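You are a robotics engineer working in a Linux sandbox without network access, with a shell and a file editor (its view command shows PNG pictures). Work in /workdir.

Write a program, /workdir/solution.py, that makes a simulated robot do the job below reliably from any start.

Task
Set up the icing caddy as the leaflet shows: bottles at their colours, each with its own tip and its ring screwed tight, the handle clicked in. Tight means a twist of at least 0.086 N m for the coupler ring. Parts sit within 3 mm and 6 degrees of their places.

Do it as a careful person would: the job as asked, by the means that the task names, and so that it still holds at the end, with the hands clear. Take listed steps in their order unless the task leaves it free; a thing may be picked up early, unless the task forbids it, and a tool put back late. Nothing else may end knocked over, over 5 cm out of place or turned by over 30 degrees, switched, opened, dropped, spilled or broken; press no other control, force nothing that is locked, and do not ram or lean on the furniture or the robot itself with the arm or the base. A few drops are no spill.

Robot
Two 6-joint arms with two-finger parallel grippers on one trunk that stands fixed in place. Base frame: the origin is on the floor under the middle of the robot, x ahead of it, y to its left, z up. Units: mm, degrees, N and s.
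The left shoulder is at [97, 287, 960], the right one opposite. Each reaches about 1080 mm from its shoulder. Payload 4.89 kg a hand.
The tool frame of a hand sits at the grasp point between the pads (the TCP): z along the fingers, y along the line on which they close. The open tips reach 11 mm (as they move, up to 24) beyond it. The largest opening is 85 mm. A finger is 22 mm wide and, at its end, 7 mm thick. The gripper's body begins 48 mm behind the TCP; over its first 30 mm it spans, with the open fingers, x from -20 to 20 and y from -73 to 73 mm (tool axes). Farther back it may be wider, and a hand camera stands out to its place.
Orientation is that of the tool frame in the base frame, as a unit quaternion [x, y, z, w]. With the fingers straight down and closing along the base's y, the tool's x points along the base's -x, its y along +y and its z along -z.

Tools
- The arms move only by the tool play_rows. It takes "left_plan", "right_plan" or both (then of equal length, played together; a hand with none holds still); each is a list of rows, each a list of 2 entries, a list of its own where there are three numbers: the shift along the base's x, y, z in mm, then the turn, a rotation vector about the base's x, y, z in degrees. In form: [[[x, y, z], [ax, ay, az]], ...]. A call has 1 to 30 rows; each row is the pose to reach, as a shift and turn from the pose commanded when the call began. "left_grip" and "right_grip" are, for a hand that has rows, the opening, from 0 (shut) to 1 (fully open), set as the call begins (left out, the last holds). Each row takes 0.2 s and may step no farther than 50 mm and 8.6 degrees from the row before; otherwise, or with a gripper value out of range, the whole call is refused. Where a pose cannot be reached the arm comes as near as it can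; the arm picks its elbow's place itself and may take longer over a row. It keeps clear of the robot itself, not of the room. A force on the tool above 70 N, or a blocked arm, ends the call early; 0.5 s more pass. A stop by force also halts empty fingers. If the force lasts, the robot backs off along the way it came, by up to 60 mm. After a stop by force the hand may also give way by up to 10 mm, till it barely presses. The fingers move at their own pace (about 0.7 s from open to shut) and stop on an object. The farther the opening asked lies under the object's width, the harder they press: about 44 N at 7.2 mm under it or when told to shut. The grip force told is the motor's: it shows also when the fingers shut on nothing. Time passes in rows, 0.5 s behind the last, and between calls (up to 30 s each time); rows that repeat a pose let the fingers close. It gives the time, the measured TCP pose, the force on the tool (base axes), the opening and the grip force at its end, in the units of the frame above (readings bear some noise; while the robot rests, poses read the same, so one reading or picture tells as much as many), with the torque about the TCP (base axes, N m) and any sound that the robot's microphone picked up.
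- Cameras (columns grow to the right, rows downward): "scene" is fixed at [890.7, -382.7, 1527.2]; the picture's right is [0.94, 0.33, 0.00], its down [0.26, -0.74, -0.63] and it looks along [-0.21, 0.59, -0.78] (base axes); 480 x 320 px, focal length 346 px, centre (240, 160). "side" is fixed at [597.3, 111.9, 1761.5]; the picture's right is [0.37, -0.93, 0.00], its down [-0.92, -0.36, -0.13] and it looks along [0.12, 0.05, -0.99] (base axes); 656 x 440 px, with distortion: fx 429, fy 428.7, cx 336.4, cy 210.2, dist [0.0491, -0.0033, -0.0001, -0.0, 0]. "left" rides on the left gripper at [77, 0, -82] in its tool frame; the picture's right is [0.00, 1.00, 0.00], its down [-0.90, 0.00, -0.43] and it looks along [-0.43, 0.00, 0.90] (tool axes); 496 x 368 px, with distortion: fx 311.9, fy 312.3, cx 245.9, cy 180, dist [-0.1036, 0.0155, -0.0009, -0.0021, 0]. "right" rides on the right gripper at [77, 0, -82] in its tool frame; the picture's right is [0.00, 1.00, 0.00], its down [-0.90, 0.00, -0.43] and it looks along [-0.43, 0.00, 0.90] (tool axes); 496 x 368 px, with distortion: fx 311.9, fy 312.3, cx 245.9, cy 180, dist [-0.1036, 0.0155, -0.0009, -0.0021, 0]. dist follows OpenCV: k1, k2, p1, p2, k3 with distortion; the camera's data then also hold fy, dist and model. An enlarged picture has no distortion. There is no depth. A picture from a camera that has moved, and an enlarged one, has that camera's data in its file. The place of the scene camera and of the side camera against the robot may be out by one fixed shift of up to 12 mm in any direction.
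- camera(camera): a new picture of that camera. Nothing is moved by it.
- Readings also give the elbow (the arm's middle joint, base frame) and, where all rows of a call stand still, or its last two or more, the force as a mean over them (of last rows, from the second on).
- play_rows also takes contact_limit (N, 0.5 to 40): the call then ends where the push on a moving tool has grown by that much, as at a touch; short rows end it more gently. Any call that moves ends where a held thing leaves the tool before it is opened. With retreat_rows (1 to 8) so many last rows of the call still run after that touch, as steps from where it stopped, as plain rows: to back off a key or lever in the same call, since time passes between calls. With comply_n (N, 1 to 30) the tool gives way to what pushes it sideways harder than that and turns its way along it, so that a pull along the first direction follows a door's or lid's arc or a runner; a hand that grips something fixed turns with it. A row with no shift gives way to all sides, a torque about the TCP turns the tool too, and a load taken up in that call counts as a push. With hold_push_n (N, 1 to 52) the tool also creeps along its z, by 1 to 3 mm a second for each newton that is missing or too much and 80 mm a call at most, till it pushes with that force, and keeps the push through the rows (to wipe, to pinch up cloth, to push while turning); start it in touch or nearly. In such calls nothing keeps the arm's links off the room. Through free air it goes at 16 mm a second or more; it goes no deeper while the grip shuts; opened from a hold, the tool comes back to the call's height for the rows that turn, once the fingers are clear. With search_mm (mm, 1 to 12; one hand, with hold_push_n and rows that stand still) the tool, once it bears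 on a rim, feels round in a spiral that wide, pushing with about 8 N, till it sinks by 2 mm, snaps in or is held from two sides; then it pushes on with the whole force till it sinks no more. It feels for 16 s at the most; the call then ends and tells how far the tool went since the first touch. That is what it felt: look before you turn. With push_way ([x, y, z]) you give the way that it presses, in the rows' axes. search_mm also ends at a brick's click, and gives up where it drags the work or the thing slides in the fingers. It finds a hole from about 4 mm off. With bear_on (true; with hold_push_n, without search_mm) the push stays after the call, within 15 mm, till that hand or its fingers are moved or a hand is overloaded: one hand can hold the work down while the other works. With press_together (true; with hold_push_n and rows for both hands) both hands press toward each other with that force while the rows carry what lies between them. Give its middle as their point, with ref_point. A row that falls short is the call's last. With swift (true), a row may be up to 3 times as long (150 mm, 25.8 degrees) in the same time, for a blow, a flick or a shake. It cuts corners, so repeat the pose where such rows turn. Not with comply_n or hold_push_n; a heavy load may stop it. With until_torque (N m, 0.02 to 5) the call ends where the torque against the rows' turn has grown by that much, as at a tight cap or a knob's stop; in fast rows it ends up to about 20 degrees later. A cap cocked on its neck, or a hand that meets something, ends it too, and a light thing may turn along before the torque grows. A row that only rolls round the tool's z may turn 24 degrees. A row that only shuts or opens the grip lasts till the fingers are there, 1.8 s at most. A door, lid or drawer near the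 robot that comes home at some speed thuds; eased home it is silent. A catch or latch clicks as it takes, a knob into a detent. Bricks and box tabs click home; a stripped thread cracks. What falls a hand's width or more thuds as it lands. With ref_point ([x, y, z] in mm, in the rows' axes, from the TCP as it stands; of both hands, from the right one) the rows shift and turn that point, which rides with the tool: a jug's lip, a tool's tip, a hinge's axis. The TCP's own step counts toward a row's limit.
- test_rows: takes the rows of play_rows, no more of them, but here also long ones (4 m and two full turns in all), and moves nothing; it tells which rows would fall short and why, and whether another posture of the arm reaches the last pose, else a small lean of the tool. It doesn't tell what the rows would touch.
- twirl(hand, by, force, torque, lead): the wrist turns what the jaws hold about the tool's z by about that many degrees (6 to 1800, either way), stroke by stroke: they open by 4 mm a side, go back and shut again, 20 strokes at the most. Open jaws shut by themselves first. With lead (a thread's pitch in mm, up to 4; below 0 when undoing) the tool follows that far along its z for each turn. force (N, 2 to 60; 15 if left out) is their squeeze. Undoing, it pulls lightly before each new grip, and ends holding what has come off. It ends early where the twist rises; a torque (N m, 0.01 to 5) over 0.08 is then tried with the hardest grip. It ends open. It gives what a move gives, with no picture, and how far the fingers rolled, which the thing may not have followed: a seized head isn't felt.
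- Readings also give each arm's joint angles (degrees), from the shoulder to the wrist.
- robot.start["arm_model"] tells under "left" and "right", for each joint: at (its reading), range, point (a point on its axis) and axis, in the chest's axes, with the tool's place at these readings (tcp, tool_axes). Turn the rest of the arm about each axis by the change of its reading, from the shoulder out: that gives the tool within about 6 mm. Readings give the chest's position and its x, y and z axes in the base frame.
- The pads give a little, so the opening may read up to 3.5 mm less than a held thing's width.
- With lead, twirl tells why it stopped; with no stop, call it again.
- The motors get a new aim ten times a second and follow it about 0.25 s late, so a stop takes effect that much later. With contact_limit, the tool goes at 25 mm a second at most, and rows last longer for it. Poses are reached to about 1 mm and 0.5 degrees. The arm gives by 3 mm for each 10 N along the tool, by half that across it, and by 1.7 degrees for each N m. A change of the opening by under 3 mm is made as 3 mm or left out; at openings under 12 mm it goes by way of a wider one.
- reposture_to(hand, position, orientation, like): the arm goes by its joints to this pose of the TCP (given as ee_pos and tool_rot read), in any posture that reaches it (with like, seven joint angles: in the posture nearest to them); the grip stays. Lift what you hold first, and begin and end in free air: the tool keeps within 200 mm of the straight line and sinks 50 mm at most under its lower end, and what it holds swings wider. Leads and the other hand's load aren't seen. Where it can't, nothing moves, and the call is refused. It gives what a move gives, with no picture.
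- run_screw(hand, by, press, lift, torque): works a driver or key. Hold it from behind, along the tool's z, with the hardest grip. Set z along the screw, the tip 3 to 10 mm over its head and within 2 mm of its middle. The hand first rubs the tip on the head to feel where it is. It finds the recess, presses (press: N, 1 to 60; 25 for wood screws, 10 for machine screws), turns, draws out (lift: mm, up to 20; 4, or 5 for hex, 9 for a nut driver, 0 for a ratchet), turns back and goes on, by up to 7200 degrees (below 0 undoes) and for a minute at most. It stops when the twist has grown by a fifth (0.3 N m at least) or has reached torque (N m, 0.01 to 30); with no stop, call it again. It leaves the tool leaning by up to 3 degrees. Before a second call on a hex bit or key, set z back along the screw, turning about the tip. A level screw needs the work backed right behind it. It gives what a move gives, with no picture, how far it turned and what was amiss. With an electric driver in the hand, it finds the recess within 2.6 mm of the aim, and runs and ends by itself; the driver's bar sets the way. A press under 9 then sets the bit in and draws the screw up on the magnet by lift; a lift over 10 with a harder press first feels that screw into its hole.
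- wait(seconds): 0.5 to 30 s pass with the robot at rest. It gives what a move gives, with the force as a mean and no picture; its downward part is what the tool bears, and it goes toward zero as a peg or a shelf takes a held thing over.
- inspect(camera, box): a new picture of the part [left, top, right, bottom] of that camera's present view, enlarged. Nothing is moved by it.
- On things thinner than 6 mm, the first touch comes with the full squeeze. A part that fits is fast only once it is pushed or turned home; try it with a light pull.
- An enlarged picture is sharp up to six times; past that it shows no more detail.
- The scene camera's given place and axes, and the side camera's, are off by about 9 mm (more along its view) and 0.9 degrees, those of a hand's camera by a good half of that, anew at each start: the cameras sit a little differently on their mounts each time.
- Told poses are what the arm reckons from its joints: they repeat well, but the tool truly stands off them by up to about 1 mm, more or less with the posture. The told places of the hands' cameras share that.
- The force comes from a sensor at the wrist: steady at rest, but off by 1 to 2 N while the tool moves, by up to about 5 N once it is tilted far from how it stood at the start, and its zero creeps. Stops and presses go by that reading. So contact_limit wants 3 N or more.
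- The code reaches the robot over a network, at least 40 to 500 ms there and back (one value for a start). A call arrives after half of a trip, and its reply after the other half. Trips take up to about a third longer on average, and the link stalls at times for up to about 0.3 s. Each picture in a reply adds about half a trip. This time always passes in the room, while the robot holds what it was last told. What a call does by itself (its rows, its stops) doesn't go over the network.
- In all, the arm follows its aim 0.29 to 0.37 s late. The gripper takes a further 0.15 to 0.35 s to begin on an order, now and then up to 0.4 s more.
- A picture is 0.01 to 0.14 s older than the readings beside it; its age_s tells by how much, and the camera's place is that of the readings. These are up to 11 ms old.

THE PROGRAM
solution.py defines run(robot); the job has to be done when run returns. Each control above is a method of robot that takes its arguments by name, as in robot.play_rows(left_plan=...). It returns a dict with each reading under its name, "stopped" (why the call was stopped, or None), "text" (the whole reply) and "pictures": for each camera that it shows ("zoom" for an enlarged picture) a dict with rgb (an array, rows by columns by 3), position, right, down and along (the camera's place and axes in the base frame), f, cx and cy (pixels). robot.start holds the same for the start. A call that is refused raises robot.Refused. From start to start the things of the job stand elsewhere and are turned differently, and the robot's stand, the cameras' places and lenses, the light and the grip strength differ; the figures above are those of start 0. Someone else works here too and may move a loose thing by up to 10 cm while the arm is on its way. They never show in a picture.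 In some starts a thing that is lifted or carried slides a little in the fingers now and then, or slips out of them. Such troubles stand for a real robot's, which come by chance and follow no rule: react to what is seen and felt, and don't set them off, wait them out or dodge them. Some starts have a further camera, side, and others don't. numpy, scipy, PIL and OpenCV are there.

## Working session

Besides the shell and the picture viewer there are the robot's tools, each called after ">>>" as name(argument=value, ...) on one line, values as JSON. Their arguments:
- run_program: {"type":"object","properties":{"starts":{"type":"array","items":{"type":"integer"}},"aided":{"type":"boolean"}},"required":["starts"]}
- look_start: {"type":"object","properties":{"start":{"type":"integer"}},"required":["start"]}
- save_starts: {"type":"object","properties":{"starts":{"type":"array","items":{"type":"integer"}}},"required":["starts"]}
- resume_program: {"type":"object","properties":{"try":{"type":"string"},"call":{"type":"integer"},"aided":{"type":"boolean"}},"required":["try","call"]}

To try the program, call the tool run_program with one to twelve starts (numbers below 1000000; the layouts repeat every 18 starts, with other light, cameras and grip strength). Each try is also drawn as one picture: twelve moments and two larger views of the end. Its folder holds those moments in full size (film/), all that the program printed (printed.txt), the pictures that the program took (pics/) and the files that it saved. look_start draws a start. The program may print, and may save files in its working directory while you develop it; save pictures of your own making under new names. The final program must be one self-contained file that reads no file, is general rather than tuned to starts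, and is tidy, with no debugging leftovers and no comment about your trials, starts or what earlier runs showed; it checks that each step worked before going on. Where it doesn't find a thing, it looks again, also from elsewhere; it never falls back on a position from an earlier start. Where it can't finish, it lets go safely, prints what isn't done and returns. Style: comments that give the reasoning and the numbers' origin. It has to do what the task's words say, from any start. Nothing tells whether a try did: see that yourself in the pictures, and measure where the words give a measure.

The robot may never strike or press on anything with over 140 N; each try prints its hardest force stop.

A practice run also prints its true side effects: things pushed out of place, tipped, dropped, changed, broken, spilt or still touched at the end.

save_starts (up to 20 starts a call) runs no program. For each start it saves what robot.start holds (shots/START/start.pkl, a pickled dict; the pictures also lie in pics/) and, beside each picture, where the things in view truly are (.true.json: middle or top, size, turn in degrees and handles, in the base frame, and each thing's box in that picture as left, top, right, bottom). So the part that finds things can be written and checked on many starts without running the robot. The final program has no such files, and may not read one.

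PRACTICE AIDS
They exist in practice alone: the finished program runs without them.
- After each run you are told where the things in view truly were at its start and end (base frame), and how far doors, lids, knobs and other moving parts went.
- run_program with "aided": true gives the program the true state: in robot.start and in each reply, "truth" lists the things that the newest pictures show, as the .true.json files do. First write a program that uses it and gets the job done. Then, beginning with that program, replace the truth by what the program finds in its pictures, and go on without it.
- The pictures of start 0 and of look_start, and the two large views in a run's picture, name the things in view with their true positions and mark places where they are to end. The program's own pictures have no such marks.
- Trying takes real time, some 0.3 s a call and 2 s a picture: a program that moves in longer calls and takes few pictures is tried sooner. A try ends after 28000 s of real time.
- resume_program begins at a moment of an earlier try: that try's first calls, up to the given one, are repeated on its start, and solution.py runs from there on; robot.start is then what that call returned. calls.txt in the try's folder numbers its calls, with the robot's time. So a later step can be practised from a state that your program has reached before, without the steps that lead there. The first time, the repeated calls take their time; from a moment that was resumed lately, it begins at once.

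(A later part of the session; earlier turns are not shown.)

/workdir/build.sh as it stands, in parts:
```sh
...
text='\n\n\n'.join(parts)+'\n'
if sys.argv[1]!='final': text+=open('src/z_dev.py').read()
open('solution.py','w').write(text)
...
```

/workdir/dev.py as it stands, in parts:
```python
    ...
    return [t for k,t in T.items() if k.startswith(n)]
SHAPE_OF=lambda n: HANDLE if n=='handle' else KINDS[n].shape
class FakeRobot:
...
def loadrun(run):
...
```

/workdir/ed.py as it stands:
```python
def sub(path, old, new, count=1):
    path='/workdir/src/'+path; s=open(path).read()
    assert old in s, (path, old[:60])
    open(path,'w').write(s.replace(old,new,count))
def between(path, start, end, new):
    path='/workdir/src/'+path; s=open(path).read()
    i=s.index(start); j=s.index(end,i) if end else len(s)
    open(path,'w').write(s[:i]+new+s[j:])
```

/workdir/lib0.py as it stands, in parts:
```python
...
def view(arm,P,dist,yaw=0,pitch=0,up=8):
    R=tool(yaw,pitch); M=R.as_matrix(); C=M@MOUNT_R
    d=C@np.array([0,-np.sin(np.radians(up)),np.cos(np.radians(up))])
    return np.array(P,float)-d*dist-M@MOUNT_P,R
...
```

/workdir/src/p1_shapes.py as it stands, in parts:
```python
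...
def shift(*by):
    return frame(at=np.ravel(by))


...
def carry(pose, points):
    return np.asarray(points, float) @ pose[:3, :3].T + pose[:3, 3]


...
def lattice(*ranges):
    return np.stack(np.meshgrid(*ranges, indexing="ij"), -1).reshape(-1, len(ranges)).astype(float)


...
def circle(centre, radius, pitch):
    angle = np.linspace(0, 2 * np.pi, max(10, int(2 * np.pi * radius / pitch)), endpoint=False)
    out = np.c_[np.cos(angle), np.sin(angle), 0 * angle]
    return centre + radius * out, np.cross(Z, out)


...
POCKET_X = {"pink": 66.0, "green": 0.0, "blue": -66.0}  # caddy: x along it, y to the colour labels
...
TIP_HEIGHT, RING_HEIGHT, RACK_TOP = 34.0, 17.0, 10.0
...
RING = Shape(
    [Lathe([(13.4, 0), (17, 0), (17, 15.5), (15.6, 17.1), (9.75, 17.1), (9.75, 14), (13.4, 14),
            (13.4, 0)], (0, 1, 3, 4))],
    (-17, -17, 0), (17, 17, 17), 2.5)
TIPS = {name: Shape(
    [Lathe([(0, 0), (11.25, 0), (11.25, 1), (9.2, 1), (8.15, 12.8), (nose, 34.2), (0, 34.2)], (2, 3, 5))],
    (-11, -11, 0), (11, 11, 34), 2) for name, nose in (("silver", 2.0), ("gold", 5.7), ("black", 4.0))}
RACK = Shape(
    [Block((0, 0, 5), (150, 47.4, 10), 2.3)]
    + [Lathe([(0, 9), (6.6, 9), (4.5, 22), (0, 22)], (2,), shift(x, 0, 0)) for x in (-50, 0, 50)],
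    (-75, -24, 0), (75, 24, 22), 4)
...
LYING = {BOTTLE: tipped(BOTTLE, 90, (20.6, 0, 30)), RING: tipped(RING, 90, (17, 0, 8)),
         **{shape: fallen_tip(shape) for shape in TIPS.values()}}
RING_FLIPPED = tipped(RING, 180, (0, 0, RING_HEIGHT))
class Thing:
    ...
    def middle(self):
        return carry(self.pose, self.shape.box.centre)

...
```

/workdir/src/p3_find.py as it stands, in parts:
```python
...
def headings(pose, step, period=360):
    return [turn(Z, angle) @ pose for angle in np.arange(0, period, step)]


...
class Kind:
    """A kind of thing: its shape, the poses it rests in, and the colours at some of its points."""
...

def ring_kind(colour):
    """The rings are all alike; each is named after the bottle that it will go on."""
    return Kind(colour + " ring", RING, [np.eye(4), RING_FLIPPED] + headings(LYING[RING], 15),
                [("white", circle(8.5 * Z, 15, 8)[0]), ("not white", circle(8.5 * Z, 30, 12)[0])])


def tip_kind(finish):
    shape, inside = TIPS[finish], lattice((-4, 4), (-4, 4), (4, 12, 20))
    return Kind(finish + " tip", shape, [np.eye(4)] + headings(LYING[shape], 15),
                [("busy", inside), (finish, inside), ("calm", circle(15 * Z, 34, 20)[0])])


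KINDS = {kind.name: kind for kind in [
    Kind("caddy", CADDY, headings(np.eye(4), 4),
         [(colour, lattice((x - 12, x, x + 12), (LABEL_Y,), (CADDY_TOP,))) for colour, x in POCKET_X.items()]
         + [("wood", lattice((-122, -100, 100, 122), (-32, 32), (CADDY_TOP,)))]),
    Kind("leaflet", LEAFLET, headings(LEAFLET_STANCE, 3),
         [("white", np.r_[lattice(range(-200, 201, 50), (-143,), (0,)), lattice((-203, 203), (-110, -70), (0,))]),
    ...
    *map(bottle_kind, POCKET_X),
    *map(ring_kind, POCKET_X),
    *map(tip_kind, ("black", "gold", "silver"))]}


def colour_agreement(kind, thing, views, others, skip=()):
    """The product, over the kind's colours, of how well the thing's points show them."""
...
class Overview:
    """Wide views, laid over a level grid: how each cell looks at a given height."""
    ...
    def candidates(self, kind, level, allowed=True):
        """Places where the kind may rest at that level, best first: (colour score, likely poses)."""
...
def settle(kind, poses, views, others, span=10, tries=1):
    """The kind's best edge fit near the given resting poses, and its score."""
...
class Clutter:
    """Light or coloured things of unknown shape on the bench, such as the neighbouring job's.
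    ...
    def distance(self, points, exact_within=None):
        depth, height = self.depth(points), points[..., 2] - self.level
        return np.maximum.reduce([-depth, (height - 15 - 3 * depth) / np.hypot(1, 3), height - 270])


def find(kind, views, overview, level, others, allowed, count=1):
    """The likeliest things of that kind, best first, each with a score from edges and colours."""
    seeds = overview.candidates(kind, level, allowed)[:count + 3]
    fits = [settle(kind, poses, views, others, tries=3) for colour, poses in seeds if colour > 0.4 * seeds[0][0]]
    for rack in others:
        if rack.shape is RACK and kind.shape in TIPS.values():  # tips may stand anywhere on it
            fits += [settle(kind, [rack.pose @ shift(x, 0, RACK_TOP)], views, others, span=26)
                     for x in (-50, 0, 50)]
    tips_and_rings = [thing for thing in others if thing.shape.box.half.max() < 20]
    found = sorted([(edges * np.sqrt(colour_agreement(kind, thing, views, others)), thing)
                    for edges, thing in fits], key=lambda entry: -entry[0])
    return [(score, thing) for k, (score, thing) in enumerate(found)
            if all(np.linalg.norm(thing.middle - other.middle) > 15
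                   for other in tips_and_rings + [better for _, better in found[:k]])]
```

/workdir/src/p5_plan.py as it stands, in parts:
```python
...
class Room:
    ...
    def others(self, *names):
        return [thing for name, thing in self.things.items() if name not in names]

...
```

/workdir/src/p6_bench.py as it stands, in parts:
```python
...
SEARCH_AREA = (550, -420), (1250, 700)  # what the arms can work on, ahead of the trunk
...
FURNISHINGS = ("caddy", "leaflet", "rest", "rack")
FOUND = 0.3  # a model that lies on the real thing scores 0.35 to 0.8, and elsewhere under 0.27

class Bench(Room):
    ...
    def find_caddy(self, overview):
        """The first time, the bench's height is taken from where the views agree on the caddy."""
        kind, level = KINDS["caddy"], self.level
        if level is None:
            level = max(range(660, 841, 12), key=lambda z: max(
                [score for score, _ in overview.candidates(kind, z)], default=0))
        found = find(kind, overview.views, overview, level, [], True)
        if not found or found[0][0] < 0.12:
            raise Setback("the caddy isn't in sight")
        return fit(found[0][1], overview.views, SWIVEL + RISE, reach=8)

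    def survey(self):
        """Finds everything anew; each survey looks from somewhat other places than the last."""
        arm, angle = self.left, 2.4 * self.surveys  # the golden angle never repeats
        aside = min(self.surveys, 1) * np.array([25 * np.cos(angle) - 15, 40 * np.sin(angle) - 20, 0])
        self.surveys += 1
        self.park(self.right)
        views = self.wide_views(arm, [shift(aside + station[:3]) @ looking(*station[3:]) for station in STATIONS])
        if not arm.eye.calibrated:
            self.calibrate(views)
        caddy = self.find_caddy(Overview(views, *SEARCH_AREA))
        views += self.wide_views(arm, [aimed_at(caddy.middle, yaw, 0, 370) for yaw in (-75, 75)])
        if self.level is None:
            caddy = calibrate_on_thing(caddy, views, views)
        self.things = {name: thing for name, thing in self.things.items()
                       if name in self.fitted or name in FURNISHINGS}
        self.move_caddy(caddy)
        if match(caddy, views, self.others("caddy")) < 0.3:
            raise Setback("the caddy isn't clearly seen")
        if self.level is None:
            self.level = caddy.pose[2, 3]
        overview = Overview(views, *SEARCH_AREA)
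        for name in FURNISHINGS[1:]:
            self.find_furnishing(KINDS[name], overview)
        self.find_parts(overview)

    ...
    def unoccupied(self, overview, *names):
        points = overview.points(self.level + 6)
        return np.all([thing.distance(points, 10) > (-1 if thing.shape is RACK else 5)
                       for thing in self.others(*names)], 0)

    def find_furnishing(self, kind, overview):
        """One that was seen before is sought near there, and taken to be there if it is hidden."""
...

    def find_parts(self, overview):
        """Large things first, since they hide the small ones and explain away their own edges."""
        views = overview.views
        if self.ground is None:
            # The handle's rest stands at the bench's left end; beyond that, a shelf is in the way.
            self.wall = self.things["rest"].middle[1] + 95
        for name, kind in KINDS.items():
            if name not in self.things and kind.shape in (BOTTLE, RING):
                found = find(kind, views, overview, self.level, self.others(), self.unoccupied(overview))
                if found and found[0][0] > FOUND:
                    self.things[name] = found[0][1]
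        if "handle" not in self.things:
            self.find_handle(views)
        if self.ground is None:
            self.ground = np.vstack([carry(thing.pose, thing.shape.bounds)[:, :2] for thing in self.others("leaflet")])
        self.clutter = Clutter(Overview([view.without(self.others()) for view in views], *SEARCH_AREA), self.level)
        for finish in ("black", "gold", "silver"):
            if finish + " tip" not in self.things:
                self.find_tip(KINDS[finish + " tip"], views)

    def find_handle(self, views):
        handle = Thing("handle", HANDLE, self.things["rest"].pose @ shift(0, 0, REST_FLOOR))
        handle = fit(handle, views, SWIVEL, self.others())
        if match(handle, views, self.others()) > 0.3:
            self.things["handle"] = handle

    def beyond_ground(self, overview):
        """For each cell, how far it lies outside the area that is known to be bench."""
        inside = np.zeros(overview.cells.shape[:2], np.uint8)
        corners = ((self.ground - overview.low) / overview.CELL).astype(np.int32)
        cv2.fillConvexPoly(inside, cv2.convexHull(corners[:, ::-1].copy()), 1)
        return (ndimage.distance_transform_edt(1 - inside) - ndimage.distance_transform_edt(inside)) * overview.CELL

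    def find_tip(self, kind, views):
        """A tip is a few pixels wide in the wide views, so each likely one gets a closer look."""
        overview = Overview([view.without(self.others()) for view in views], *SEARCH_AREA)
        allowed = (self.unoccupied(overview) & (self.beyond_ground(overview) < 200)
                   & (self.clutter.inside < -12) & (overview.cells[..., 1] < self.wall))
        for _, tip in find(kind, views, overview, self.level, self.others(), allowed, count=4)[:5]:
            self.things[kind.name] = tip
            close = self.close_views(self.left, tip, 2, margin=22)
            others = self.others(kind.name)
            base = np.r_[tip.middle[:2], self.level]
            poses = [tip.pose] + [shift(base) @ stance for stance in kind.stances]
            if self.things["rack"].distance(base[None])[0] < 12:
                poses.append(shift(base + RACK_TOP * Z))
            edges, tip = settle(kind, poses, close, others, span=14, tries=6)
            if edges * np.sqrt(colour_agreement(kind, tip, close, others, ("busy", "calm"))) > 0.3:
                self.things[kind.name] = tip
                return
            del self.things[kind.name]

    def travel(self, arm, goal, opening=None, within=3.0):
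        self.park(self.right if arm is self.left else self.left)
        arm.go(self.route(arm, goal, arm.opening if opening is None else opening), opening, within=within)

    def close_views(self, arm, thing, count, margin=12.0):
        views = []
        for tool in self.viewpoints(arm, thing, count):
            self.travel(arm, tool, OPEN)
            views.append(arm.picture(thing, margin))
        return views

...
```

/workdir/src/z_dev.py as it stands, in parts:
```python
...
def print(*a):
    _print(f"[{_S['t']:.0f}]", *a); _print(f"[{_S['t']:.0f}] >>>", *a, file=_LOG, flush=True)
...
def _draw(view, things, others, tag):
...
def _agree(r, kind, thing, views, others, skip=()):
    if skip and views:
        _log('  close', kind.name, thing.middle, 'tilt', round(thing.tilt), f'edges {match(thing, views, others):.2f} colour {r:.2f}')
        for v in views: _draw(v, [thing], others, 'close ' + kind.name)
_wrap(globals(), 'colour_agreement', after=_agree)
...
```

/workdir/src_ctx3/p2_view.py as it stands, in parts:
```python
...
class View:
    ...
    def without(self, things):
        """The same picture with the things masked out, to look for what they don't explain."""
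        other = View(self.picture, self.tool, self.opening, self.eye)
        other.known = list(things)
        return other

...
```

```bash
cd /workdir && python - <<'E'
from ed import *
between('p3_find.py','def ring_kind(','def tip_kind','''def ring_kinds(colour):
    """The rings are all alike; each is named after the bottle that it will go on."""
    flat = [("white", circle(17 * Z, 13, 8)[0]), ("not white", circle(8 * Z, 28, 12)[0])]
    flipped = [("white", circle(0 * Z, 15, 8)[0]), flat[1]]
    on_edge = [("white", lattice((-15, -7), (-7, 7), (3, 14))),
               ("not white", np.r_[lattice((0,), (-28, 28), (0, 17)), lattice((0,), (-12, 12), (-20, 37))])]
    return [Kind(colour + " ring", RING, stances, spots) for stances, spots in
            (([np.eye(4)], flat), ([RING_FLIPPED], flipped), (headings(LYING[RING], 15), on_edge))]


''')
sub('p3_find.py','KINDS = {kind.name: kind for kind in [','KINDS = [')
sub('p3_find.py','''    *map(ring_kind, POCKET_X),
    *map(tip_kind, ("black", "gold", "silver"))]}
''','''    *itertools.chain(*map(ring_kinds, POCKET_X)),
    *map(tip_kind, ("black", "gold", "silver"))]


def kinds(name):
    return [kind for kind in KINDS if kind.name == name]
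''')
sub('p6_bench.py','kind, level = KINDS["caddy"], self.level','(kind,), level = kinds("caddy"), self.level')
sub('p6_bench.py','self.find_furnishing(KINDS[name], overview)','self.find_furnishing(*kinds(name), overview)')
sub('p6_bench.py','self.find_tip(KINDS[finish + " tip"], views)','self.find_tip(*kinds(finish + " tip"), views)')
between('p6_bench.py','        for name, kind in KINDS.items():','        if "handle" not in self.things','''        for name in [f"{colour} {part}" for part in ("bottle", "ring") for colour in POCKET_X]:
            if name not in self.things:
                found = [entry for kind in kinds(name)
                         for entry in find(kind, views, overview, self.level, self.others(), self.unoccupied(overview))]
                score, thing = max(found, key=lambda entry: entry[0], default=(0, None))
                if score > FOUND:
                    self.things[name] = thing
''')
E
sed -i 's/KINDS\[n\].shape/kinds(n)[0].shape/' dev.py
./build.sh
cat > t_sv.py <<'E'
# t_sv.py RUN t name : re-run find on the 9 wide views before time t
from dev import *
V,job=loadrun(sys.argv[1]); b=job.bench
W=[v for v in V if v.dist is not None and v.load is None and v.opening>80]
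t=float(sys.argv[2]); W=[v for v in W if v.t<=t][-9:]
b.things=dict([v for v in V if v.t>t][0].things) if any(v.t>t for v in V) else b.things
ov=Overview(W,*SEARCH_AREA); name=sys.argv[3]; b.things.pop(name,None)
for kind in kinds(name):
    print([f"{s:.2f} {th.middle.round()} {th.tilt:.0f}" for s,th in find(kind,W,ov,b.level,b.others(),b.unoccupied(ov))[:2]], [round(float(c),2) for c,_ in ov.candidates(kind,b.level,b.unoccupied(ov))[:5]])
E
python t_sv.py 018_start2 983 "green ring"; python t_sv.py 018_start2 1030 "green ring"; python t_sv.py 018_start4 46 "green ring"
```

```text
1804 solution.py
['0.08 [ 736. -125.  749.] 0', '0.08 [ 744. -190.  749.] 0'] [0.55, 0.52, 0.51, 0.47, 0.46]
['0.11 [1075. -156.  749.] 180', '0.09 [ 741. -126.  749.] 180'] [0.54, 0.54, 0.48, 0.45, 0.42]
['0.46 [760. 290. 757.] 90', '0.27 [ 739. -177.  757.] 90'] [0.82, 0.73, 0.72, 0.71, 0.69]
['0.09 [ 745. -119.  749.] 0', '0.07 [ 738. -184.  749.] 0'] [0.52, 0.52, 0.48, 0.46, 0.45]
['0.11 [1075. -155.  749.] 180', '0.10 [ 747. -123.  749.] 180'] [0.53, 0.49, 0.47, 0.42, 0.37]
['0.49 [759. 290. 757.] 90', '0.31 [ 739. -129.  757.] 90'] [0.83, 0.75, 0.74, 0.74, 0.65]
['0.58 [667. -23. 749.] 0', '0.11 [1035. -208.  749.] 0'] [0.89, 0.71, 0.62, 0.56, 0.51]
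['0.52 [666. -23. 749.] 180', '0.10 [1031. -205.  749.] 180'] [0.76, 0.62, 0.59, 0.53, 0.48]
['0.37 [ 689. -177.  757.] 90', '0.35 [ 689. -227.  757.] 90'] [0.7, 0.69, 0.67, 0.67, 0.66]
```

```bash
cd /workdir && python - <<'E'
from ed import *
between('p6_bench.py','    def find_parts(','    def find_handle','''    def find_parts(self, overview):
        """Large things first, since they hide the small ones and explain away their own edges."""
        views = overview.views
        for name in [name for name in BOTTLE_NAMES + RING_NAMES if name not in self.fitted]:
            found = find(kinds(name)[0], views, overview, self.level, self.others(), self.unoccupied(overview))
            if found and found[0][0] > FOUND:
                self.things[name] = found[0][1]
        if "handle" not in self.fitted:
            self.find_handle(views)
        if self.ground is None:
            self.ground = np.vstack([carry(thing.pose, thing.shape.bounds)[:, :2] for thing in self.others("leaflet")])
            # The handle's rest stands at the bench's left end; beyond that, a shelf is in the way.
            self.wall = self.things["rest"].middle[1] + 95
        self.clutter = Clutter(Overview([view.without(self.others()) for view in views], *SEARCH_AREA), self.level)
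        for name in [name for name in RING_NAMES + TIP_NAMES if name not in self.fitted]:
            self.find_small(name, views)

''')
between('p6_bench.py','    def find_tip(','    def travel','''    def find_small(self, name, views):
        """A ring or tip is too small in the wide views to be sure of, so likely ones get a closer look."""
        self.things.pop(name, None)
        others = self.others()
        overview = Overview([view.without(others) for view in views], *SEARCH_AREA)
        allowed = (self.unoccupied(overview) & (self.beyond_ground(overview) < 200)
                   & (self.clutter.inside < -12) & (overview.cells[..., 1] < self.wall))
        found = [entry for kind in kinds(name) for entry in find(kind, views, overview, self.level, others, allowed, 4)]
        for _, thing in apart(found)[:5]:
            self.things[name] = thing
            close, base = self.close_views(self.left, thing, 2, margin=22), np.r_[thing.middle[:2], self.level]
            levels = (0, RACK_TOP) if self.things["rack"].distance(base[None])[0] < 12 else (0,)
            fits = []
            for kind in kinds(name):
                poses = [shift(base + level * Z) @ stance for level in levels for stance in kind.stances]
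                edges, thing = settle(kind, poses, close, others, span=14, tries=6)
                fits.append((edges * np.sqrt(colour_agreement(kind, thing, close, others, ("busy", "calm"))), thing))
            score, self.things[name] = apart(fits)[0]
            if score > FOUND:
                return
            del self.things[name]

''')
sub('p6_bench.py','''FOUND = 0.3''','''BOTTLE_NAMES, RING_NAMES = ([f"{colour} {part}" for colour in POCKET_X] for part in ("bottle", "ring"))
TIP_NAMES = ["black tip", "gold tip", "silver tip"]
FOUND = 0.3''')
between('p3_find.py','def find(',None,'''def apart(found):
    """The (score, thing) entries, best first, less those at the place of a better one."""
    found = sorted(found, key=lambda entry: -entry[0])
    return [(score, thing) for k, (score, thing) in enumerate(found)
            if all(np.linalg.norm(thing.middle - better.middle) > 15 for _, better in found[:k])]


def find(kind, views, overview, level, others, allowed, count=1):
    """The likeliest things of that kind, best first, each with a score from edges and colours."""
    seeds = overview.candidates(kind, level, allowed)[:count + 3]
    fits = [settle(kind, poses, views, others, tries=3) for colour, poses in seeds if colour > 0.4 * seeds[0][0]]
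    for rack in others:
        if rack.shape is RACK and kind.shape in TIPS.values():  # tips may stand anywhere on it
            fits += [settle(kind, [rack.pose @ shift(x, 0, RACK_TOP)], views, others, span=26)
                     for x in (-50, 0, 50)]
    small = [other for other in others if other.shape.box.half.max() < 20]
    return apart([(edges * np.sqrt(colour_agreement(kind, thing, views, others)), thing) for edges, thing in fits
                  if all(np.linalg.norm(thing.middle - other.middle) > 15 for other in small)])
''')
sub('z_dev.py',"        for v in views: _draw(v, [thing], others, 'close ' + kind.name)","        for v in views[:1 if 'ring' in kind.name else 2]: _draw(v, [thing], others, 'close ' + kind.name)")
E
./build.sh
```

```text
1808 solution.py
```

>>> run_program(starts=[2,3,7,8,9,10,11,12,13,14], aided=true)

```text
start 2: the program ran to its end; ended at 2415 s after 802 calls; force stops 0; side effects: none; picture: runs/019_start2/film.png
truly, at the start (base frame, mm): pink icing bottle middle [766.0, 373.0, 785.0], turned -60.0 degrees; silver icing tip middle [728.0, 66.0, 757.0], turned -107.0 degrees; green icing bottle middle [788.0, 476.0, 785.0], turned -70.0 degrees; gold icing tip middle [982.0, -26.0, 748.0], turned 51.0 degrees; blue icing bottle middle [982.0, 451.0, 785.0], turned -63.0 degrees; black icing tip middle [945.0, 100.0, 767.0], turned 155.0 degrees; coupler ring middle [758.0, 248.0, 748.0], turned 155.0 degrees; coupler ring middle [754.0, 170.0, 748.0], turned 175.0 degrees; coupler ring middle [793.0, 3.0, 748.0], turned -142.0 degrees; caddy handle middle [867.0, 579.0, 819.0], turned -5.0 degrees; glass storage jar middle [469.0, 761.0, 1030.0], turned 9.0 degrees; golden syrup bottle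 middle [328.0, 733.0, 1031.0], turned -1.0 degrees
truly, at the end (base frame, mm): pink icing bottle middle [886.0, 365.0, 797.0], turned -90.0 degrees; silver icing tip middle [886.0, 366.0, 851.0], turned -91.0 degrees; green icing bottle middle [886.0, 300.0, 797.0], turned 0.0 degrees; gold icing tip middle [825.0, 280.0, 748.0], turned -132.0 degrees; blue icing bottle middle [886.0, 234.0, 797.0], turned -90.0 degrees; black icing tip middle [886.0, 234.0, 851.0], turned -174.0 degrees; coupler ring middle [757.0, 246.0, 748.0], turned 153.0 degrees; coupler ring middle [754.0, 170.0, 748.0], turned 175.0 degrees; coupler ring middle [793.0, 3.0, 748.0], turned -142.0 degrees; caddy handle middle [867.0, 579.0, 819.0], turned -5.0 degrees; golden syrup bottle middle [328.0, 733.0, 1031.0], turned -1.0 degrees; glass storage jar middle [469.0, 761.0, 1030.0], turned 9.0 degrees
[642] Setback: the left arm was stopped: stopped in row 7 (left hand): the held thing left the tool; the commanded pose is now the measured one.
[913] Setback: the gold tip didn't go into its place.
[1088] Setback: the left arm was stopped: stopped in row 11 (left hand): the held thing left the tool; the commanded pose is now the measured one.
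[1222] Setback: no hand can get at the gold tip.
[1350] Setback: no hand can get at the gold tip.
[1470] Setback: no hand can get at the gold tip.
[1584] Setback: no hand can get at the gold tip.
[1700] Setback: no hand can get at the gold tip.
[1821] Setback: no hand can get at the gold tip.
[1938] Setback: no hand can get at the gold tip.
[2049] Setback: no hand can get at the gold tip.
[2170] Setback: no hand can get at the gold tip.
[2288] Setback: no hand can get at the gold tip.
[2405] Setback: no hand can get at the gold tip.
[2415] Not done: gold tip, blue ring, pink ring, green ring, handle.

start 3: the program ran to its end; ended at 1636 s after 661 calls; force stops 0; side effects: none; picture: runs/019_start3/film.png
truly, at the start (base frame, mm): pink icing bottle middle [825.0, 374.0, 785.0], turned -2.0 degrees; silver icing tip middle [987.0, -42.0, 767.0], turned -86.0 degrees; green icing bottle middle [823.0, 201.0, 785.0], turned -173.0 degrees; gold icing tip middle [921.0, -132.0, 757.0], turned -44.0 degrees; blue icing bottle middle [965.0, 385.0, 785.0], turned -48.0 degrees; black icing tip middle [983.0, 8.0, 767.0], turned -86.0 degrees; coupler ring middle [846.0, 73.0, 748.0], turned -100.0 degrees; coupler ring middle [882.0, -21.0, 748.0], turned -72.0 degrees; coupler ring middle [781.0, -80.0, 748.0], turned -165.0 degrees; caddy handle middle [966.0, 473.0, 819.0], turned 2.0 degrees; golden syrup bottle middle [378.0, 633.0, 1031.0], turned -1.0 degrees; glass storage jar middle [519.0, 661.0, 1030.0], turned 9.0 degrees; lid middle [519.0, 661.0, 1115.0], turned 9.0 degrees
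truly, at the end (base frame, mm): pink icing bottle middle [934.0, 266.0, 797.0], turned -90.0 degrees; silver icing tip middle [934.0, 266.0, 851.0], turned -57.0 degrees; green icing bottle middle [934.0, 201.0, 797.0], turned 90.0 degrees; gold icing tip middle [933.0, 201.0, 851.0], turned 6.0 degrees; blue icing bottle middle [933.0, 134.0, 797.0], turned -90.0 degrees; black icing tip middle [933.0, 134.0, 851.0], turned -73.0 degrees; coupler ring middle [934.0, 266.0, 830.0], turned -50.0 degrees; coupler ring middle [934.0, 201.0, 830.0], turned -92.0 degrees; coupler ring middle [933.0, 134.0, 830.0], turned -126.0 degrees; caddy handle middle [933.0, 201.0, 836.0], turned -90.0 degrees; golden syrup bottle middle [378.0, 633.0, 1031.0], turned -1.0 degrees; lid middle [519.0, 661.0, 1115.0], turned 9.0 degrees; glass storage jar middle [519.0, 661.0, 1030.0], turned 9.0 degrees
[794] Setback: the fingers didn't close on the pink ring.
[920] Setback: the left arm was stopped: stopped in row 5 (left hand): the held thing left the tool; the commanded pose is now the measured one.
[1636] The caddy is set up.

start 7: the program ran to its end; ended at 1545 s after 571 calls; force stops 0; side effects: none; picture: runs/019_start7/film.png
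truly, at the start (base frame, mm): pink icing bottle middle [877.0, 382.0, 785.0], turned -85.0 degrees; silver icing tip middle [957.0, -34.0, 767.0], turned -121.0 degrees; green icing bottle middle [736.0, 383.0, 785.0], turned 140.0 degrees; gold icing tip middle [773.0, -109.0, 757.0], turned -5.0 degrees; blue icing bottle middle [991.0, 266.0, 785.0], turned -141.0 degrees; black icing tip middle [866.0, -2.0, 757.0], turned 20.0 degrees; coupler ring middle [744.0, 124.0, 748.0], turned 50.0 degrees; coupler ring middle [753.0, 59.0, 748.0], turned -69.0 degrees; coupler ring middle [718.0, -43.0, 748.0], turned -30.0 degrees; caddy handle middle [849.0, 479.0, 819.0], turned -2.0 degrees; lid middle [469.0, 661.0, 1115.0], turned 9.0 degrees; glass storage jar middle [469.0, 661.0, 1030.0], turned 9.0 degrees
truly, at the end (base frame, mm): pink icing bottle middle [886.0, 266.0, 797.0], turned -179.0 degrees; silver icing tip middle [886.0, 266.0, 851.0], turned -76.0 degrees; green icing bottle middle [886.0, 200.0, 797.0], turned 91.0 degrees; gold icing tip middle [886.0, 200.0, 851.0], turned -18.0 degrees; blue icing bottle middle [886.0, 134.0, 797.0], turned -179.0 degrees; black icing tip middle [886.0, 134.0, 851.0], turned 18.0 degrees; coupler ring middle [886.0, 266.0, 830.0], turned 70.0 degrees; coupler ring middle [886.0, 134.0, 830.0], turned -104.0 degrees; coupler ring middle [886.0, 200.0, 830.0], turned 42.0 degrees; caddy handle middle [886.0, 200.0, 836.0], turned -90.0 degrees; lid middle [469.0, 661.0, 1115.0], turned 9.0 degrees; glass storage jar middle [469.0, 661.0, 1030.0], turned 9.0 degrees
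[505] Setback: the fingers didn't close on the blue ring.
[1545] The caddy is set up.

start 8: the program did not end by itself; ended at 128 s after 36 calls; force stops 0; side effects: none; picture: runs/019_start8/film.png
truly, at the start (base frame, mm): pink icing bottle middle [777.0, 380.0, 785.0], turned -67.0 degrees; silver icing tip middle [912.0, 55.0, 757.0], turned 97.0 degrees; green icing bottle middle [732.0, 160.0, 785.0], turned 104.0 degrees; gold icing tip middle [831.0, -134.0, 757.0], turned 42.0 degrees; blue icing bottle middle [923.0, 372.0, 785.0], turned 17.0 degrees; black icing tip middle [800.0, 23.0, 757.0], turned 3.0 degrees; coupler ring middle [657.0, 179.0, 748.0], turned 43.0 degrees; coupler ring middle [668.0, -29.0, 748.0], turned 118.0 degrees; coupler ring middle [726.0, -108.0, 748.0], turned -174.0 degrees; caddy handle middle [912.0, 486.0, 819.0], turned 2.0 degrees; glass storage jar middle [419.0, 661.0, 1030.0], turned 9.0 degrees; golden syrup bottle middle [278.0, 633.0, 1031.0], turned -1.0 degrees
truly, at the end (base frame, mm): pink icing bottle middle [777.0, 380.0, 785.0], turned -67.0 degrees; silver icing tip middle [912.0, 55.0, 757.0], turned 97.0 degrees; green icing bottle middle [732.0, 160.0, 785.0], turned 104.0 degrees; gold icing tip middle [831.0, -134.0, 757.0], turned 42.0 degrees; blue icing bottle middle [923.0, 372.0, 785.0], turned 17.0 degrees; black icing tip middle [800.0, 23.0, 757.0], turned 3.0 degrees; coupler ring middle [657.0, 179.0, 748.0], turned 43.0 degrees; coupler ring middle [668.0, -29.0, 748.0], turned 118.0 degrees; coupler ring middle [726.0, -108.0, 748.0], turned -174.0 degrees; caddy handle middle [912.0, 486.0, 819.0], turned 2.0 degrees; nozzle stand middle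 [856.0, -25.0, 751.0], turned -90.0 degrees; icing caddy middle [836.0, 200.0, 760.0], turned -90.0 degrees; tape spool middle [808.0, -372.0, 825.0], turned 155.0 degrees; empty core middle [808.0, -372.0, 824.0], turned 108.0 degrees; leaflet middle [1098.0, 204.0, 873.0], turned -94.0 degrees; wide tape dispenser middle [776.0, -389.0, 797.0], turned -90.0 degrees

start 9: the program did not end by itself; ended at 86 s after 29 calls; force stops 0; side effects: none; picture: runs/019_start9/film.png
truly, at the start (base frame, mm): pink icing bottle middle [730.0, 385.0, 785.0], turned -78.0 degrees; silver icing tip middle [729.0, 119.0, 757.0], turned 16.0 degrees; green icing bottle middle [676.0, 283.0, 785.0], turned 66.0 degrees; gold icing tip middle [908.0, -99.0, 767.0], turned -23.0 degrees; blue icing bottle middle [869.0, 398.0, 785.0], turned -105.0 degrees; black icing tip middle [901.0, 23.0, 767.0], turned -83.0 degrees; coupler ring middle [690.0, -2.0, 748.0], turned 9.0 degrees; coupler ring middle [832.0, -73.0, 748.0], turned -76.0 degrees; coupler ring middle [720.0, -92.0, 748.0], turned 10.0 degrees; caddy handle middle [798.0, 471.0, 819.0], turned -1.0 degrees; glass storage jar middle [419.0, 661.0, 1030.0], turned 9.0 degrees; handle rest middle [798.0, 471.0, 757.0], turned -91.0 degrees; icing caddy middle [836.0, 200.0, 760.0], turned -90.0 degrees
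truly, at the end (base frame, mm): pink icing bottle middle [730.0, 385.0, 785.0], turned -78.0 degrees; silver icing tip middle [729.0, 119.0, 757.0], turned 16.0 degrees; green icing bottle middle [676.0, 283.0, 785.0], turned 66.0 degrees; gold icing tip middle [908.0, -99.0, 767.0], turned -23.0 degrees; blue icing bottle middle [869.0, 398.0, 785.0], turned -105.0 degrees; black icing tip middle [901.0, 23.0, 767.0], turned -83.0 degrees; coupler ring middle [690.0, -2.0, 748.0], turned 9.0 degrees; coupler ring middle [832.0, -73.0, 748.0], turned -76.0 degrees; coupler ring middle [720.0, -92.0, 748.0], turned 10.0 degrees; caddy handle middle [798.0, 471.0, 819.0], turned -1.0 degrees; nozzle stand middle [907.0, -27.0, 751.0], turned -83.0 degrees; icing caddy middle [836.0, 200.0, 760.0], turned -90.0 degrees; leaflet middle [1084.0, 99.0, 873.0], turned -93.0 degrees; tape spool middle [808.0, -372.0, 825.0], turned 155.0 degrees; empty core middle [808.0, -372.0, 824.0], turned 108.0 degrees; wide tape dispenser middle [776.0, -389.0, 797.0], turned -90.0 degrees

start 10: the program ran to its end; ended at 1585 s after 664 calls; force stops 0; side effects: none; picture: runs/019_start10/film.png
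truly, at the start (base frame, mm): pink icing bottle middle [826.0, 428.0, 785.0], turned -96.0 degrees; silver icing tip middle [799.0, -15.0, 757.0], turned 176.0 degrees; green icing bottle middle [741.0, 418.0, 785.0], turned 158.0 degrees; gold icing tip middle [938.0, -135.0, 757.0], turned 97.0 degrees; blue icing bottle middle [1023.0, 430.0, 785.0], turned -84.0 degrees; black icing tip middle [856.0, 75.0, 767.0], turned -90.0 degrees; coupler ring middle [677.0, 117.0, 748.0], turned 120.0 degrees; coupler ring middle [713.0, 43.0, 748.0], turned 136.0 degrees; coupler ring middle [773.0, 74.0, 748.0], turned 172.0 degrees; caddy handle middle [806.0, 548.0, 819.0], turned 0.0 degrees; glass storage jar middle [419.0, 711.0, 1030.0], turned 9.0 degrees; nozzle stand middle [856.0, 25.0, 751.0], turned -90.0 degrees; handle rest middle [807.0, 548.0, 757.0], turned -90.0 degrees; tape spool middle [808.0, -322.0, 825.0], turned 155.0 degrees; empty core middle [808.0, -322.0, 824.0], turned 108.0 degrees
truly, at the end (base frame, mm): pink icing bottle middle [833.0, 317.0, 797.0], turned -180.0 degrees; silver icing tip middle [833.0, 317.0, 851.0], turned -154.0 degrees; green icing bottle middle [833.0, 251.0, 797.0], turned 90.0 degrees; gold icing tip middle [833.0, 251.0, 851.0], turned 112.0 degrees; blue icing bottle middle [833.0, 185.0, 797.0], turned -90.0 degrees; black icing tip middle [833.0, 184.0, 851.0], turned -135.0 degrees; coupler ring middle [833.0, 251.0, 830.0], turned 82.0 degrees; coupler ring middle [833.0, 317.0, 830.0], turned 174.0 degrees; coupler ring middle [833.0, 185.0, 830.0], turned -178.0 degrees; caddy handle middle [833.0, 251.0, 836.0], turned -90.0 degrees; glass storage jar middle [419.0, 711.0, 1030.0], turned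 9.0 degrees
[414] Setback: the fingers didn't close on the silver tip.
[1309] Setback: the green ring isn't where it was.
[1527] Setback: the handle isn't where it was.
[1585] The caddy is set up.

start 11: the program ran to its end; ended at 1835 s after 622 calls; force stops 0; side effects: none; picture: runs/019_start11/film.png
truly, at the start (base frame, mm): pink icing bottle middle [818.0, 386.0, 785.0], turned -115.0 degrees; silver icing tip middle [803.0, 31.0, 757.0], turned -57.0 degrees; green icing bottle middle [671.0, 237.0, 785.0], turned -162.0 degrees; gold icing tip middle [920.0, -5.0, 757.0], turned 27.0 degrees; blue icing bottle middle [930.0, 282.0, 785.0], turned -127.0 degrees; black icing tip middle [928.0, 80.0, 757.0], turned -179.0 degrees; coupler ring middle [717.0, 82.0, 748.0], turned 2.0 degrees; coupler ring middle [727.0, -61.0, 748.0], turned -97.0 degrees; coupler ring middle [758.0, -128.0, 748.0], turned -110.0 degrees; caddy handle middle [901.0, 467.0, 819.0], turned -2.0 degrees; icing caddy middle [836.0, 200.0, 760.0], turned -90.0 degrees; nozzle stand middle [856.0, -25.0, 751.0], turned -90.0 degrees
truly, at the end (base frame, mm): pink icing bottle middle [836.0, 266.0, 797.0], turned -180.0 degrees; silver icing tip middle [836.0, 266.0, 851.0], turned -74.0 degrees; green icing bottle middle [836.0, 200.0, 797.0], turned 90.0 degrees; gold icing tip middle [836.0, 200.0, 851.0], turned 67.0 degrees; blue icing bottle middle [836.0, 134.0, 797.0], turned -90.0 degrees; black icing tip middle [836.0, 134.0, 851.0], turned 152.0 degrees; coupler ring middle [836.0, 200.0, 830.0], turned -36.0 degrees; coupler ring middle [836.0, 266.0, 830.0], turned -113.0 degrees; coupler ring middle [836.0, 134.0, 830.0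], turned -115.0 degrees; caddy handle middle [836.0, 200.0, 836.0], turned -90.0 degrees
[514] Setback: the left arm was stopped: stopped in row 7 (left hand): the held thing left the tool; the commanded pose is now the measured one.
[971] Setback: the left arm was stopped: stopped in row 6 (left hand): the held thing left the tool; the commanded pose is now the measured one.
[1096] Setback: the left arm was stopped: stopped in row 8 (left hand): the held thing left the tool; the commanded pose is now the measured one.
[1834] The caddy is set up.

start 12: the program did not end by itself; ended at 142 s after 39 calls; force stops 0; side effects: none; picture: runs/019_start12/film.png
truly, at the start (base frame, mm): pink icing bottle middle [732.0, 408.0, 785.0], turned -79.0 degrees; silver icing tip middle [800.0, -28.0, 757.0], turned -102.0 degrees; green icing bottle middle [735.0, 322.0, 785.0], turned -57.0 degrees; gold icing tip middle [791.0, -135.0, 757.0], turned 160.0 degrees; blue icing bottle middle [954.0, 276.0, 785.0], turned -115.0 degrees; black icing tip middle [954.0, 146.0, 767.0], turned 129.0 degrees; coupler ring middle [693.0, 176.0, 748.0], turned 46.0 degrees; coupler ring middle [665.0, -35.0, 748.0], turned -131.0 degrees; coupler ring middle [712.0, -100.0, 748.0], turned 72.0 degrees; caddy handle middle [808.0, 490.0, 819.0], turned -1.0 degrees; glass storage jar middle [419.0, 661.0, 1030.0], turned 9.0 degrees; golden syrup bottle middle [278.0, 633.0, 1031.0], turned -1.0 degrees; second golden syrup bottle flip lid middle [278.0, 632.0, 1119.0], turned to -0.0 degrees (shut 0.0, open 150.0); tape spool middle [808.0, -372.0, 825.0], turned 155.0 degrees; empty core middle [808.0, -372.0, 824.0], turned 108.0 degrees; wide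 tape dispenser middle [776.0, -389.0, 797.0], turned -90.0 degrees
truly, at the end (base frame, mm): pink icing bottle middle [732.0, 408.0, 785.0], turned -79.0 degrees; silver icing tip middle [800.0, -28.0, 757.0], turned -102.0 degrees; green icing bottle middle [735.0, 322.0, 785.0], turned -57.0 degrees; gold icing tip middle [791.0, -135.0, 757.0], turned 160.0 degrees; blue icing bottle middle [954.0, 276.0, 785.0], turned -115.0 degrees; black icing tip middle [954.0, 146.0, 767.0], turned 129.0 degrees; coupler ring middle [693.0, 176.0, 748.0], turned 46.0 degrees; coupler ring middle [665.0, -35.0, 748.0], turned -131.0 degrees; coupler ring middle [712.0, -100.0, 748.0], turned 72.0 degrees; caddy handle middle [808.0, 490.0, 819.0], turned -1.0 degrees; nozzle stand middle [945.0, 80.0, 751.0], turned -89.0 degrees; tape spool middle [808.0, -372.0, 825.0], turned 155.0 degrees; empty core middle [808.0, -372.0, 824.0], turned 108.0 degrees; icing caddy middle [836.0, 200.0, 760.0], turned -90.0 degrees; wide tape dispenser middle [776.0, -389.0, 797.0], turned -90.0 degrees; tape spool middle [808.0, -450.0, 825.0], turned 155.0 degrees
truly, parts that move: second golden syrup bottle flip lid turns from 0 (shut) to 150 (open) degrees: -0 at the start, -0 to -0 on the way, -0 at the end

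start 13: the program ran to its end; ended at 2391 s after 873 calls; force stops 0; side effects: none; picture: runs/019_start13/film.png
truly, at the start (base frame, mm): pink icing bottle middle [881.0, 376.0, 785.0], turned -118.0 degrees; silver icing tip middle [744.0, -32.0, 747.0], turned 102.0 degrees; green icing bottle middle [744.0, 343.0, 785.0], turned 118.0 degrees; gold icing tip middle [913.0, -75.0, 757.0], turned -100.0 degrees; blue icing bottle middle [922.0, 216.0, 785.0], turned -23.0 degrees; black icing tip middle [770.0, 39.0, 767.0], turned 66.0 degrees; coupler ring middle [705.0, 192.0, 748.0], turned 178.0 degrees; coupler ring middle [691.0, 18.0, 748.0], turned 64.0 degrees; coupler ring middle [673.0, -65.0, 748.0], turned 3.0 degrees; caddy handle middle [842.0, 478.0, 819.0], turned 5.0 degrees; nozzle stand middle [797.0, -26.0, 751.0], turned -85.0 degrees; tape spool middle [808.0, -372.0, 825.0], turned 155.0 degrees; empty core middle [808.0, -372.0, 824.0], turned 108.0 degrees; wide tape dispenser middle [776.0, -389.0, 797.0], turned -90.0 degrees; tape spool middle [808.0, -450.0, 825.0], turned 155.0 degrees; empty core middle [808.0, -450.0, 824.0], turned 108.0 degrees
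truly, at the end (base frame, mm): pink icing bottle middle [836.0, 265.0, 797.0], turned -179.0 degrees; silver icing tip middle [836.0, 265.0, 851.0], turned -103.0 degrees; green icing bottle middle [836.0, 199.0, 797.0], turned 1.0 degrees; gold icing tip middle [836.0, 199.0, 851.0], turned -85.0 degrees; blue icing bottle middle [836.0, 134.0, 797.0], turned 1.0 degrees; black icing tip middle [836.0, 133.0, 851.0], turned 66.0 degrees; coupler ring middle [836.0, 199.0, 830.0], turned 141.0 degrees; coupler ring middle [836.0, 265.0, 830.0], turned 54.0 degrees; coupler ring middle [836.0, 134.0, 830.0], turned -3.0 degrees; caddy handle middle [836.0, 200.0, 836.0], turned -90.0 degrees
[471] Setback: the silver tip isn't in sight.
[635] Setback: the silver tip isn't in sight.
[790] Setback: the silver tip isn't in sight.
[932] Setback: the fingers didn't close on the silver tip.
[1096] Setback: the silver tip isn't in sight.
[1265] Setback: the silver tip isn't in sight.
[1430] Setback: the silver tip isn't in sight.
[2390] The caddy is set up.

start 14: the program ran to its end; ended at 1349 s after 521 calls; force stops 0; side effects: none; picture: runs/019_start14/film.png
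truly, at the start (base frame, mm): pink icing bottle middle [748.0, 376.0, 785.0], turned -147.0 degrees; silver icing tip middle [757.0, -77.0, 757.0], turned 9.0 degrees; green icing bottle middle [671.0, 295.0, 785.0], turned 117.0 degrees; gold icing tip middle [815.0, -162.0, 757.0], turned -180.0 degrees; blue icing bottle middle [835.0, 383.0, 785.0], turned -54.0 degrees; black icing tip middle [914.0, 92.0, 757.0], turned -141.0 degrees; coupler ring middle [681.0, 92.0, 748.0], turned -62.0 degrees; coupler ring middle [654.0, -80.0, 748.0], turned 91.0 degrees; coupler ring middle [671.0, 19.0, 748.0], turned 128.0 degrees; caddy handle middle [835.0, 487.0, 819.0], turned -4.0 degrees; glass storage jar middle [419.0, 661.0, 1030.0], turned 9.0 degrees
truly, at the end (base frame, mm): pink icing bottle middle [835.0, 266.0, 797.0], turned -180.0 degrees; silver icing tip middle [835.0, 266.0, 851.0], turned 22.0 degrees; green icing bottle middle [835.0, 200.0, 797.0], turned 0.0 degrees; gold icing tip middle [835.0, 200.0, 851.0], turned -164.0 degrees; blue icing bottle middle [835.0, 134.0, 797.0], turned -90.0 degrees; black icing tip middle [834.0, 134.0, 851.0], turned -173.0 degrees; coupler ring middle [835.0, 200.0, 830.0], turned -115.0 degrees; coupler ring middle [835.0, 266.0, 830.0], turned 160.0 degrees; coupler ring middle [835.0, 134.0, 830.0], turned 114.0 degrees; caddy handle middle [835.0, 200.0, 836.0], turned -90.0 degrees; glass storage jar middle [419.0, 661.0, 1030.0], turned 9.0 degrees; golden syrup bottle middle [278.0, 633.0, 1031.0], turned -1.0 degrees
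[946] Setback: the left arm was stopped: stopped in row 6 (left hand): the held thing left the tool; the commanded pose is now the measured one.
[1349] The caddy is set up.
```

```bash
cd /workdir && for s in 8 9 12; do tail -5 runs/019_start$s/printed.txt | cut -c1-200; done; for s in 3 7 10 13; do echo == $s; grep -B4 "didn't close\|isn't where" runs/019_start$s/log.txt | cut -c1-190; done
```

```text
== 3
[778]   refit blue ring d [0.  0.  0.6] turn [0. 0. 0.] m 0.37 #58
[778]   ring high 0.6
[778] TAKE pink ring left cost 5.5 open 52 lean 6 yaw -15 -> lean 6 yaw 30 [935.3 266.  827.1]
[782]   refit pink ring d [-0.1 -0.3  0. ] turn [ 0.  0. -0.] m 0.49 #59
[794] >>> Setback: the fingers didn't close on the pink ring.
== 7
[482]   lowered -0.1
[486]   refit gold tip d [0.2 0.2 0. ] turn [-0. -0. -0.] m 0.44 #48
[486] TAKE blue ring left cost 5.5 open 52 lean 6 yaw -30 -> lean 6 yaw -48 [886.4 133.7 827.5]
[491]   refit blue ring d [-0.2 -0.   0. ] turn [ 0.  0. -0.] m 0.46 #49
[505] >>> Setback: the fingers didn't close on the blue ring.
== 10
[392]   lowered -0.2
[396]   refit black tip d [-0.6 -0.3  0. ] turn [-0. -0. -0.] m 0.50 #36
[396] TAKE silver tip left cost 5.4 open 32 lean 12 yaw 0 -> lean 12 yaw 1 [836.2 316.4 834.5]
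[400]   refit silver tip d [ 0.4 -0.   0. ] turn [0. 0. 0.] m 0.48 #37
[414] >>> Setback: the fingers didn't close on the silver tip.
--
[1303]      back -0.02 at 139.0
[1303]   stroke 8 -11.1 F [ 0.7 -0.3 -1. ] T 0.0 -0.02 g 35.4
[1309]   refit green bottle d [0.1 0.2 0. ] turn [ 0.  -0.   0.3] m 0.56 #91
[1309]   refit green ring d [0. 0. 0.] turn [0. 0. 0.] m 0.26 #92
[1309] >>> Setback: the green ring isn't where it was.
--
[1501]     l [829.1 248.4 907.9] F [ 2.5  0.3 -0.1] Tz -0.08 w 21.1 g 40.4 | touch 
[1501]   lowered 0.3
[1511]     l [829.3 248.1 903.7] F [ 4.7  0.2 16.6] Tz -0.12 w 21.1 g 40.8 |  ['heard: snap']
[1527]   refit handle d [0. 0. 0.] turn [0. 0. 0.] m 0.14 #110
[1527] >>> Setback: the handle isn't where it was.
== 13
[909]       caddy [836. 199. 761.]; leaflet [1065.  163.  864.]; rest [842. 477. 757.]; rack [796. -27. 751.]; handle [841. 477. 819.]; pink ring [691.  17. 748.]; green ring [705. 191. 748.
[909] TAKE silver tip left cost 15.7 open 32 lean 43 yaw -172 -> lean 62 yaw -0 [836.1 264.8 834.5]
[922]   refit silver tip d [ 0.1 -0.2  0. ] turn [-0.   0.   0.1] m 0.34 #100
[932]     l [731.1 -34.1 767.4] F [ 0.6 -1.1  2.3] Tz 0.08 w 10.5 g 0.7 | stopped in row 1 (left hand): the held thing left the tool; the commanded pose is now the measured one 
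[932] >>> Setback: the fingers didn't close on the silver tip.
```

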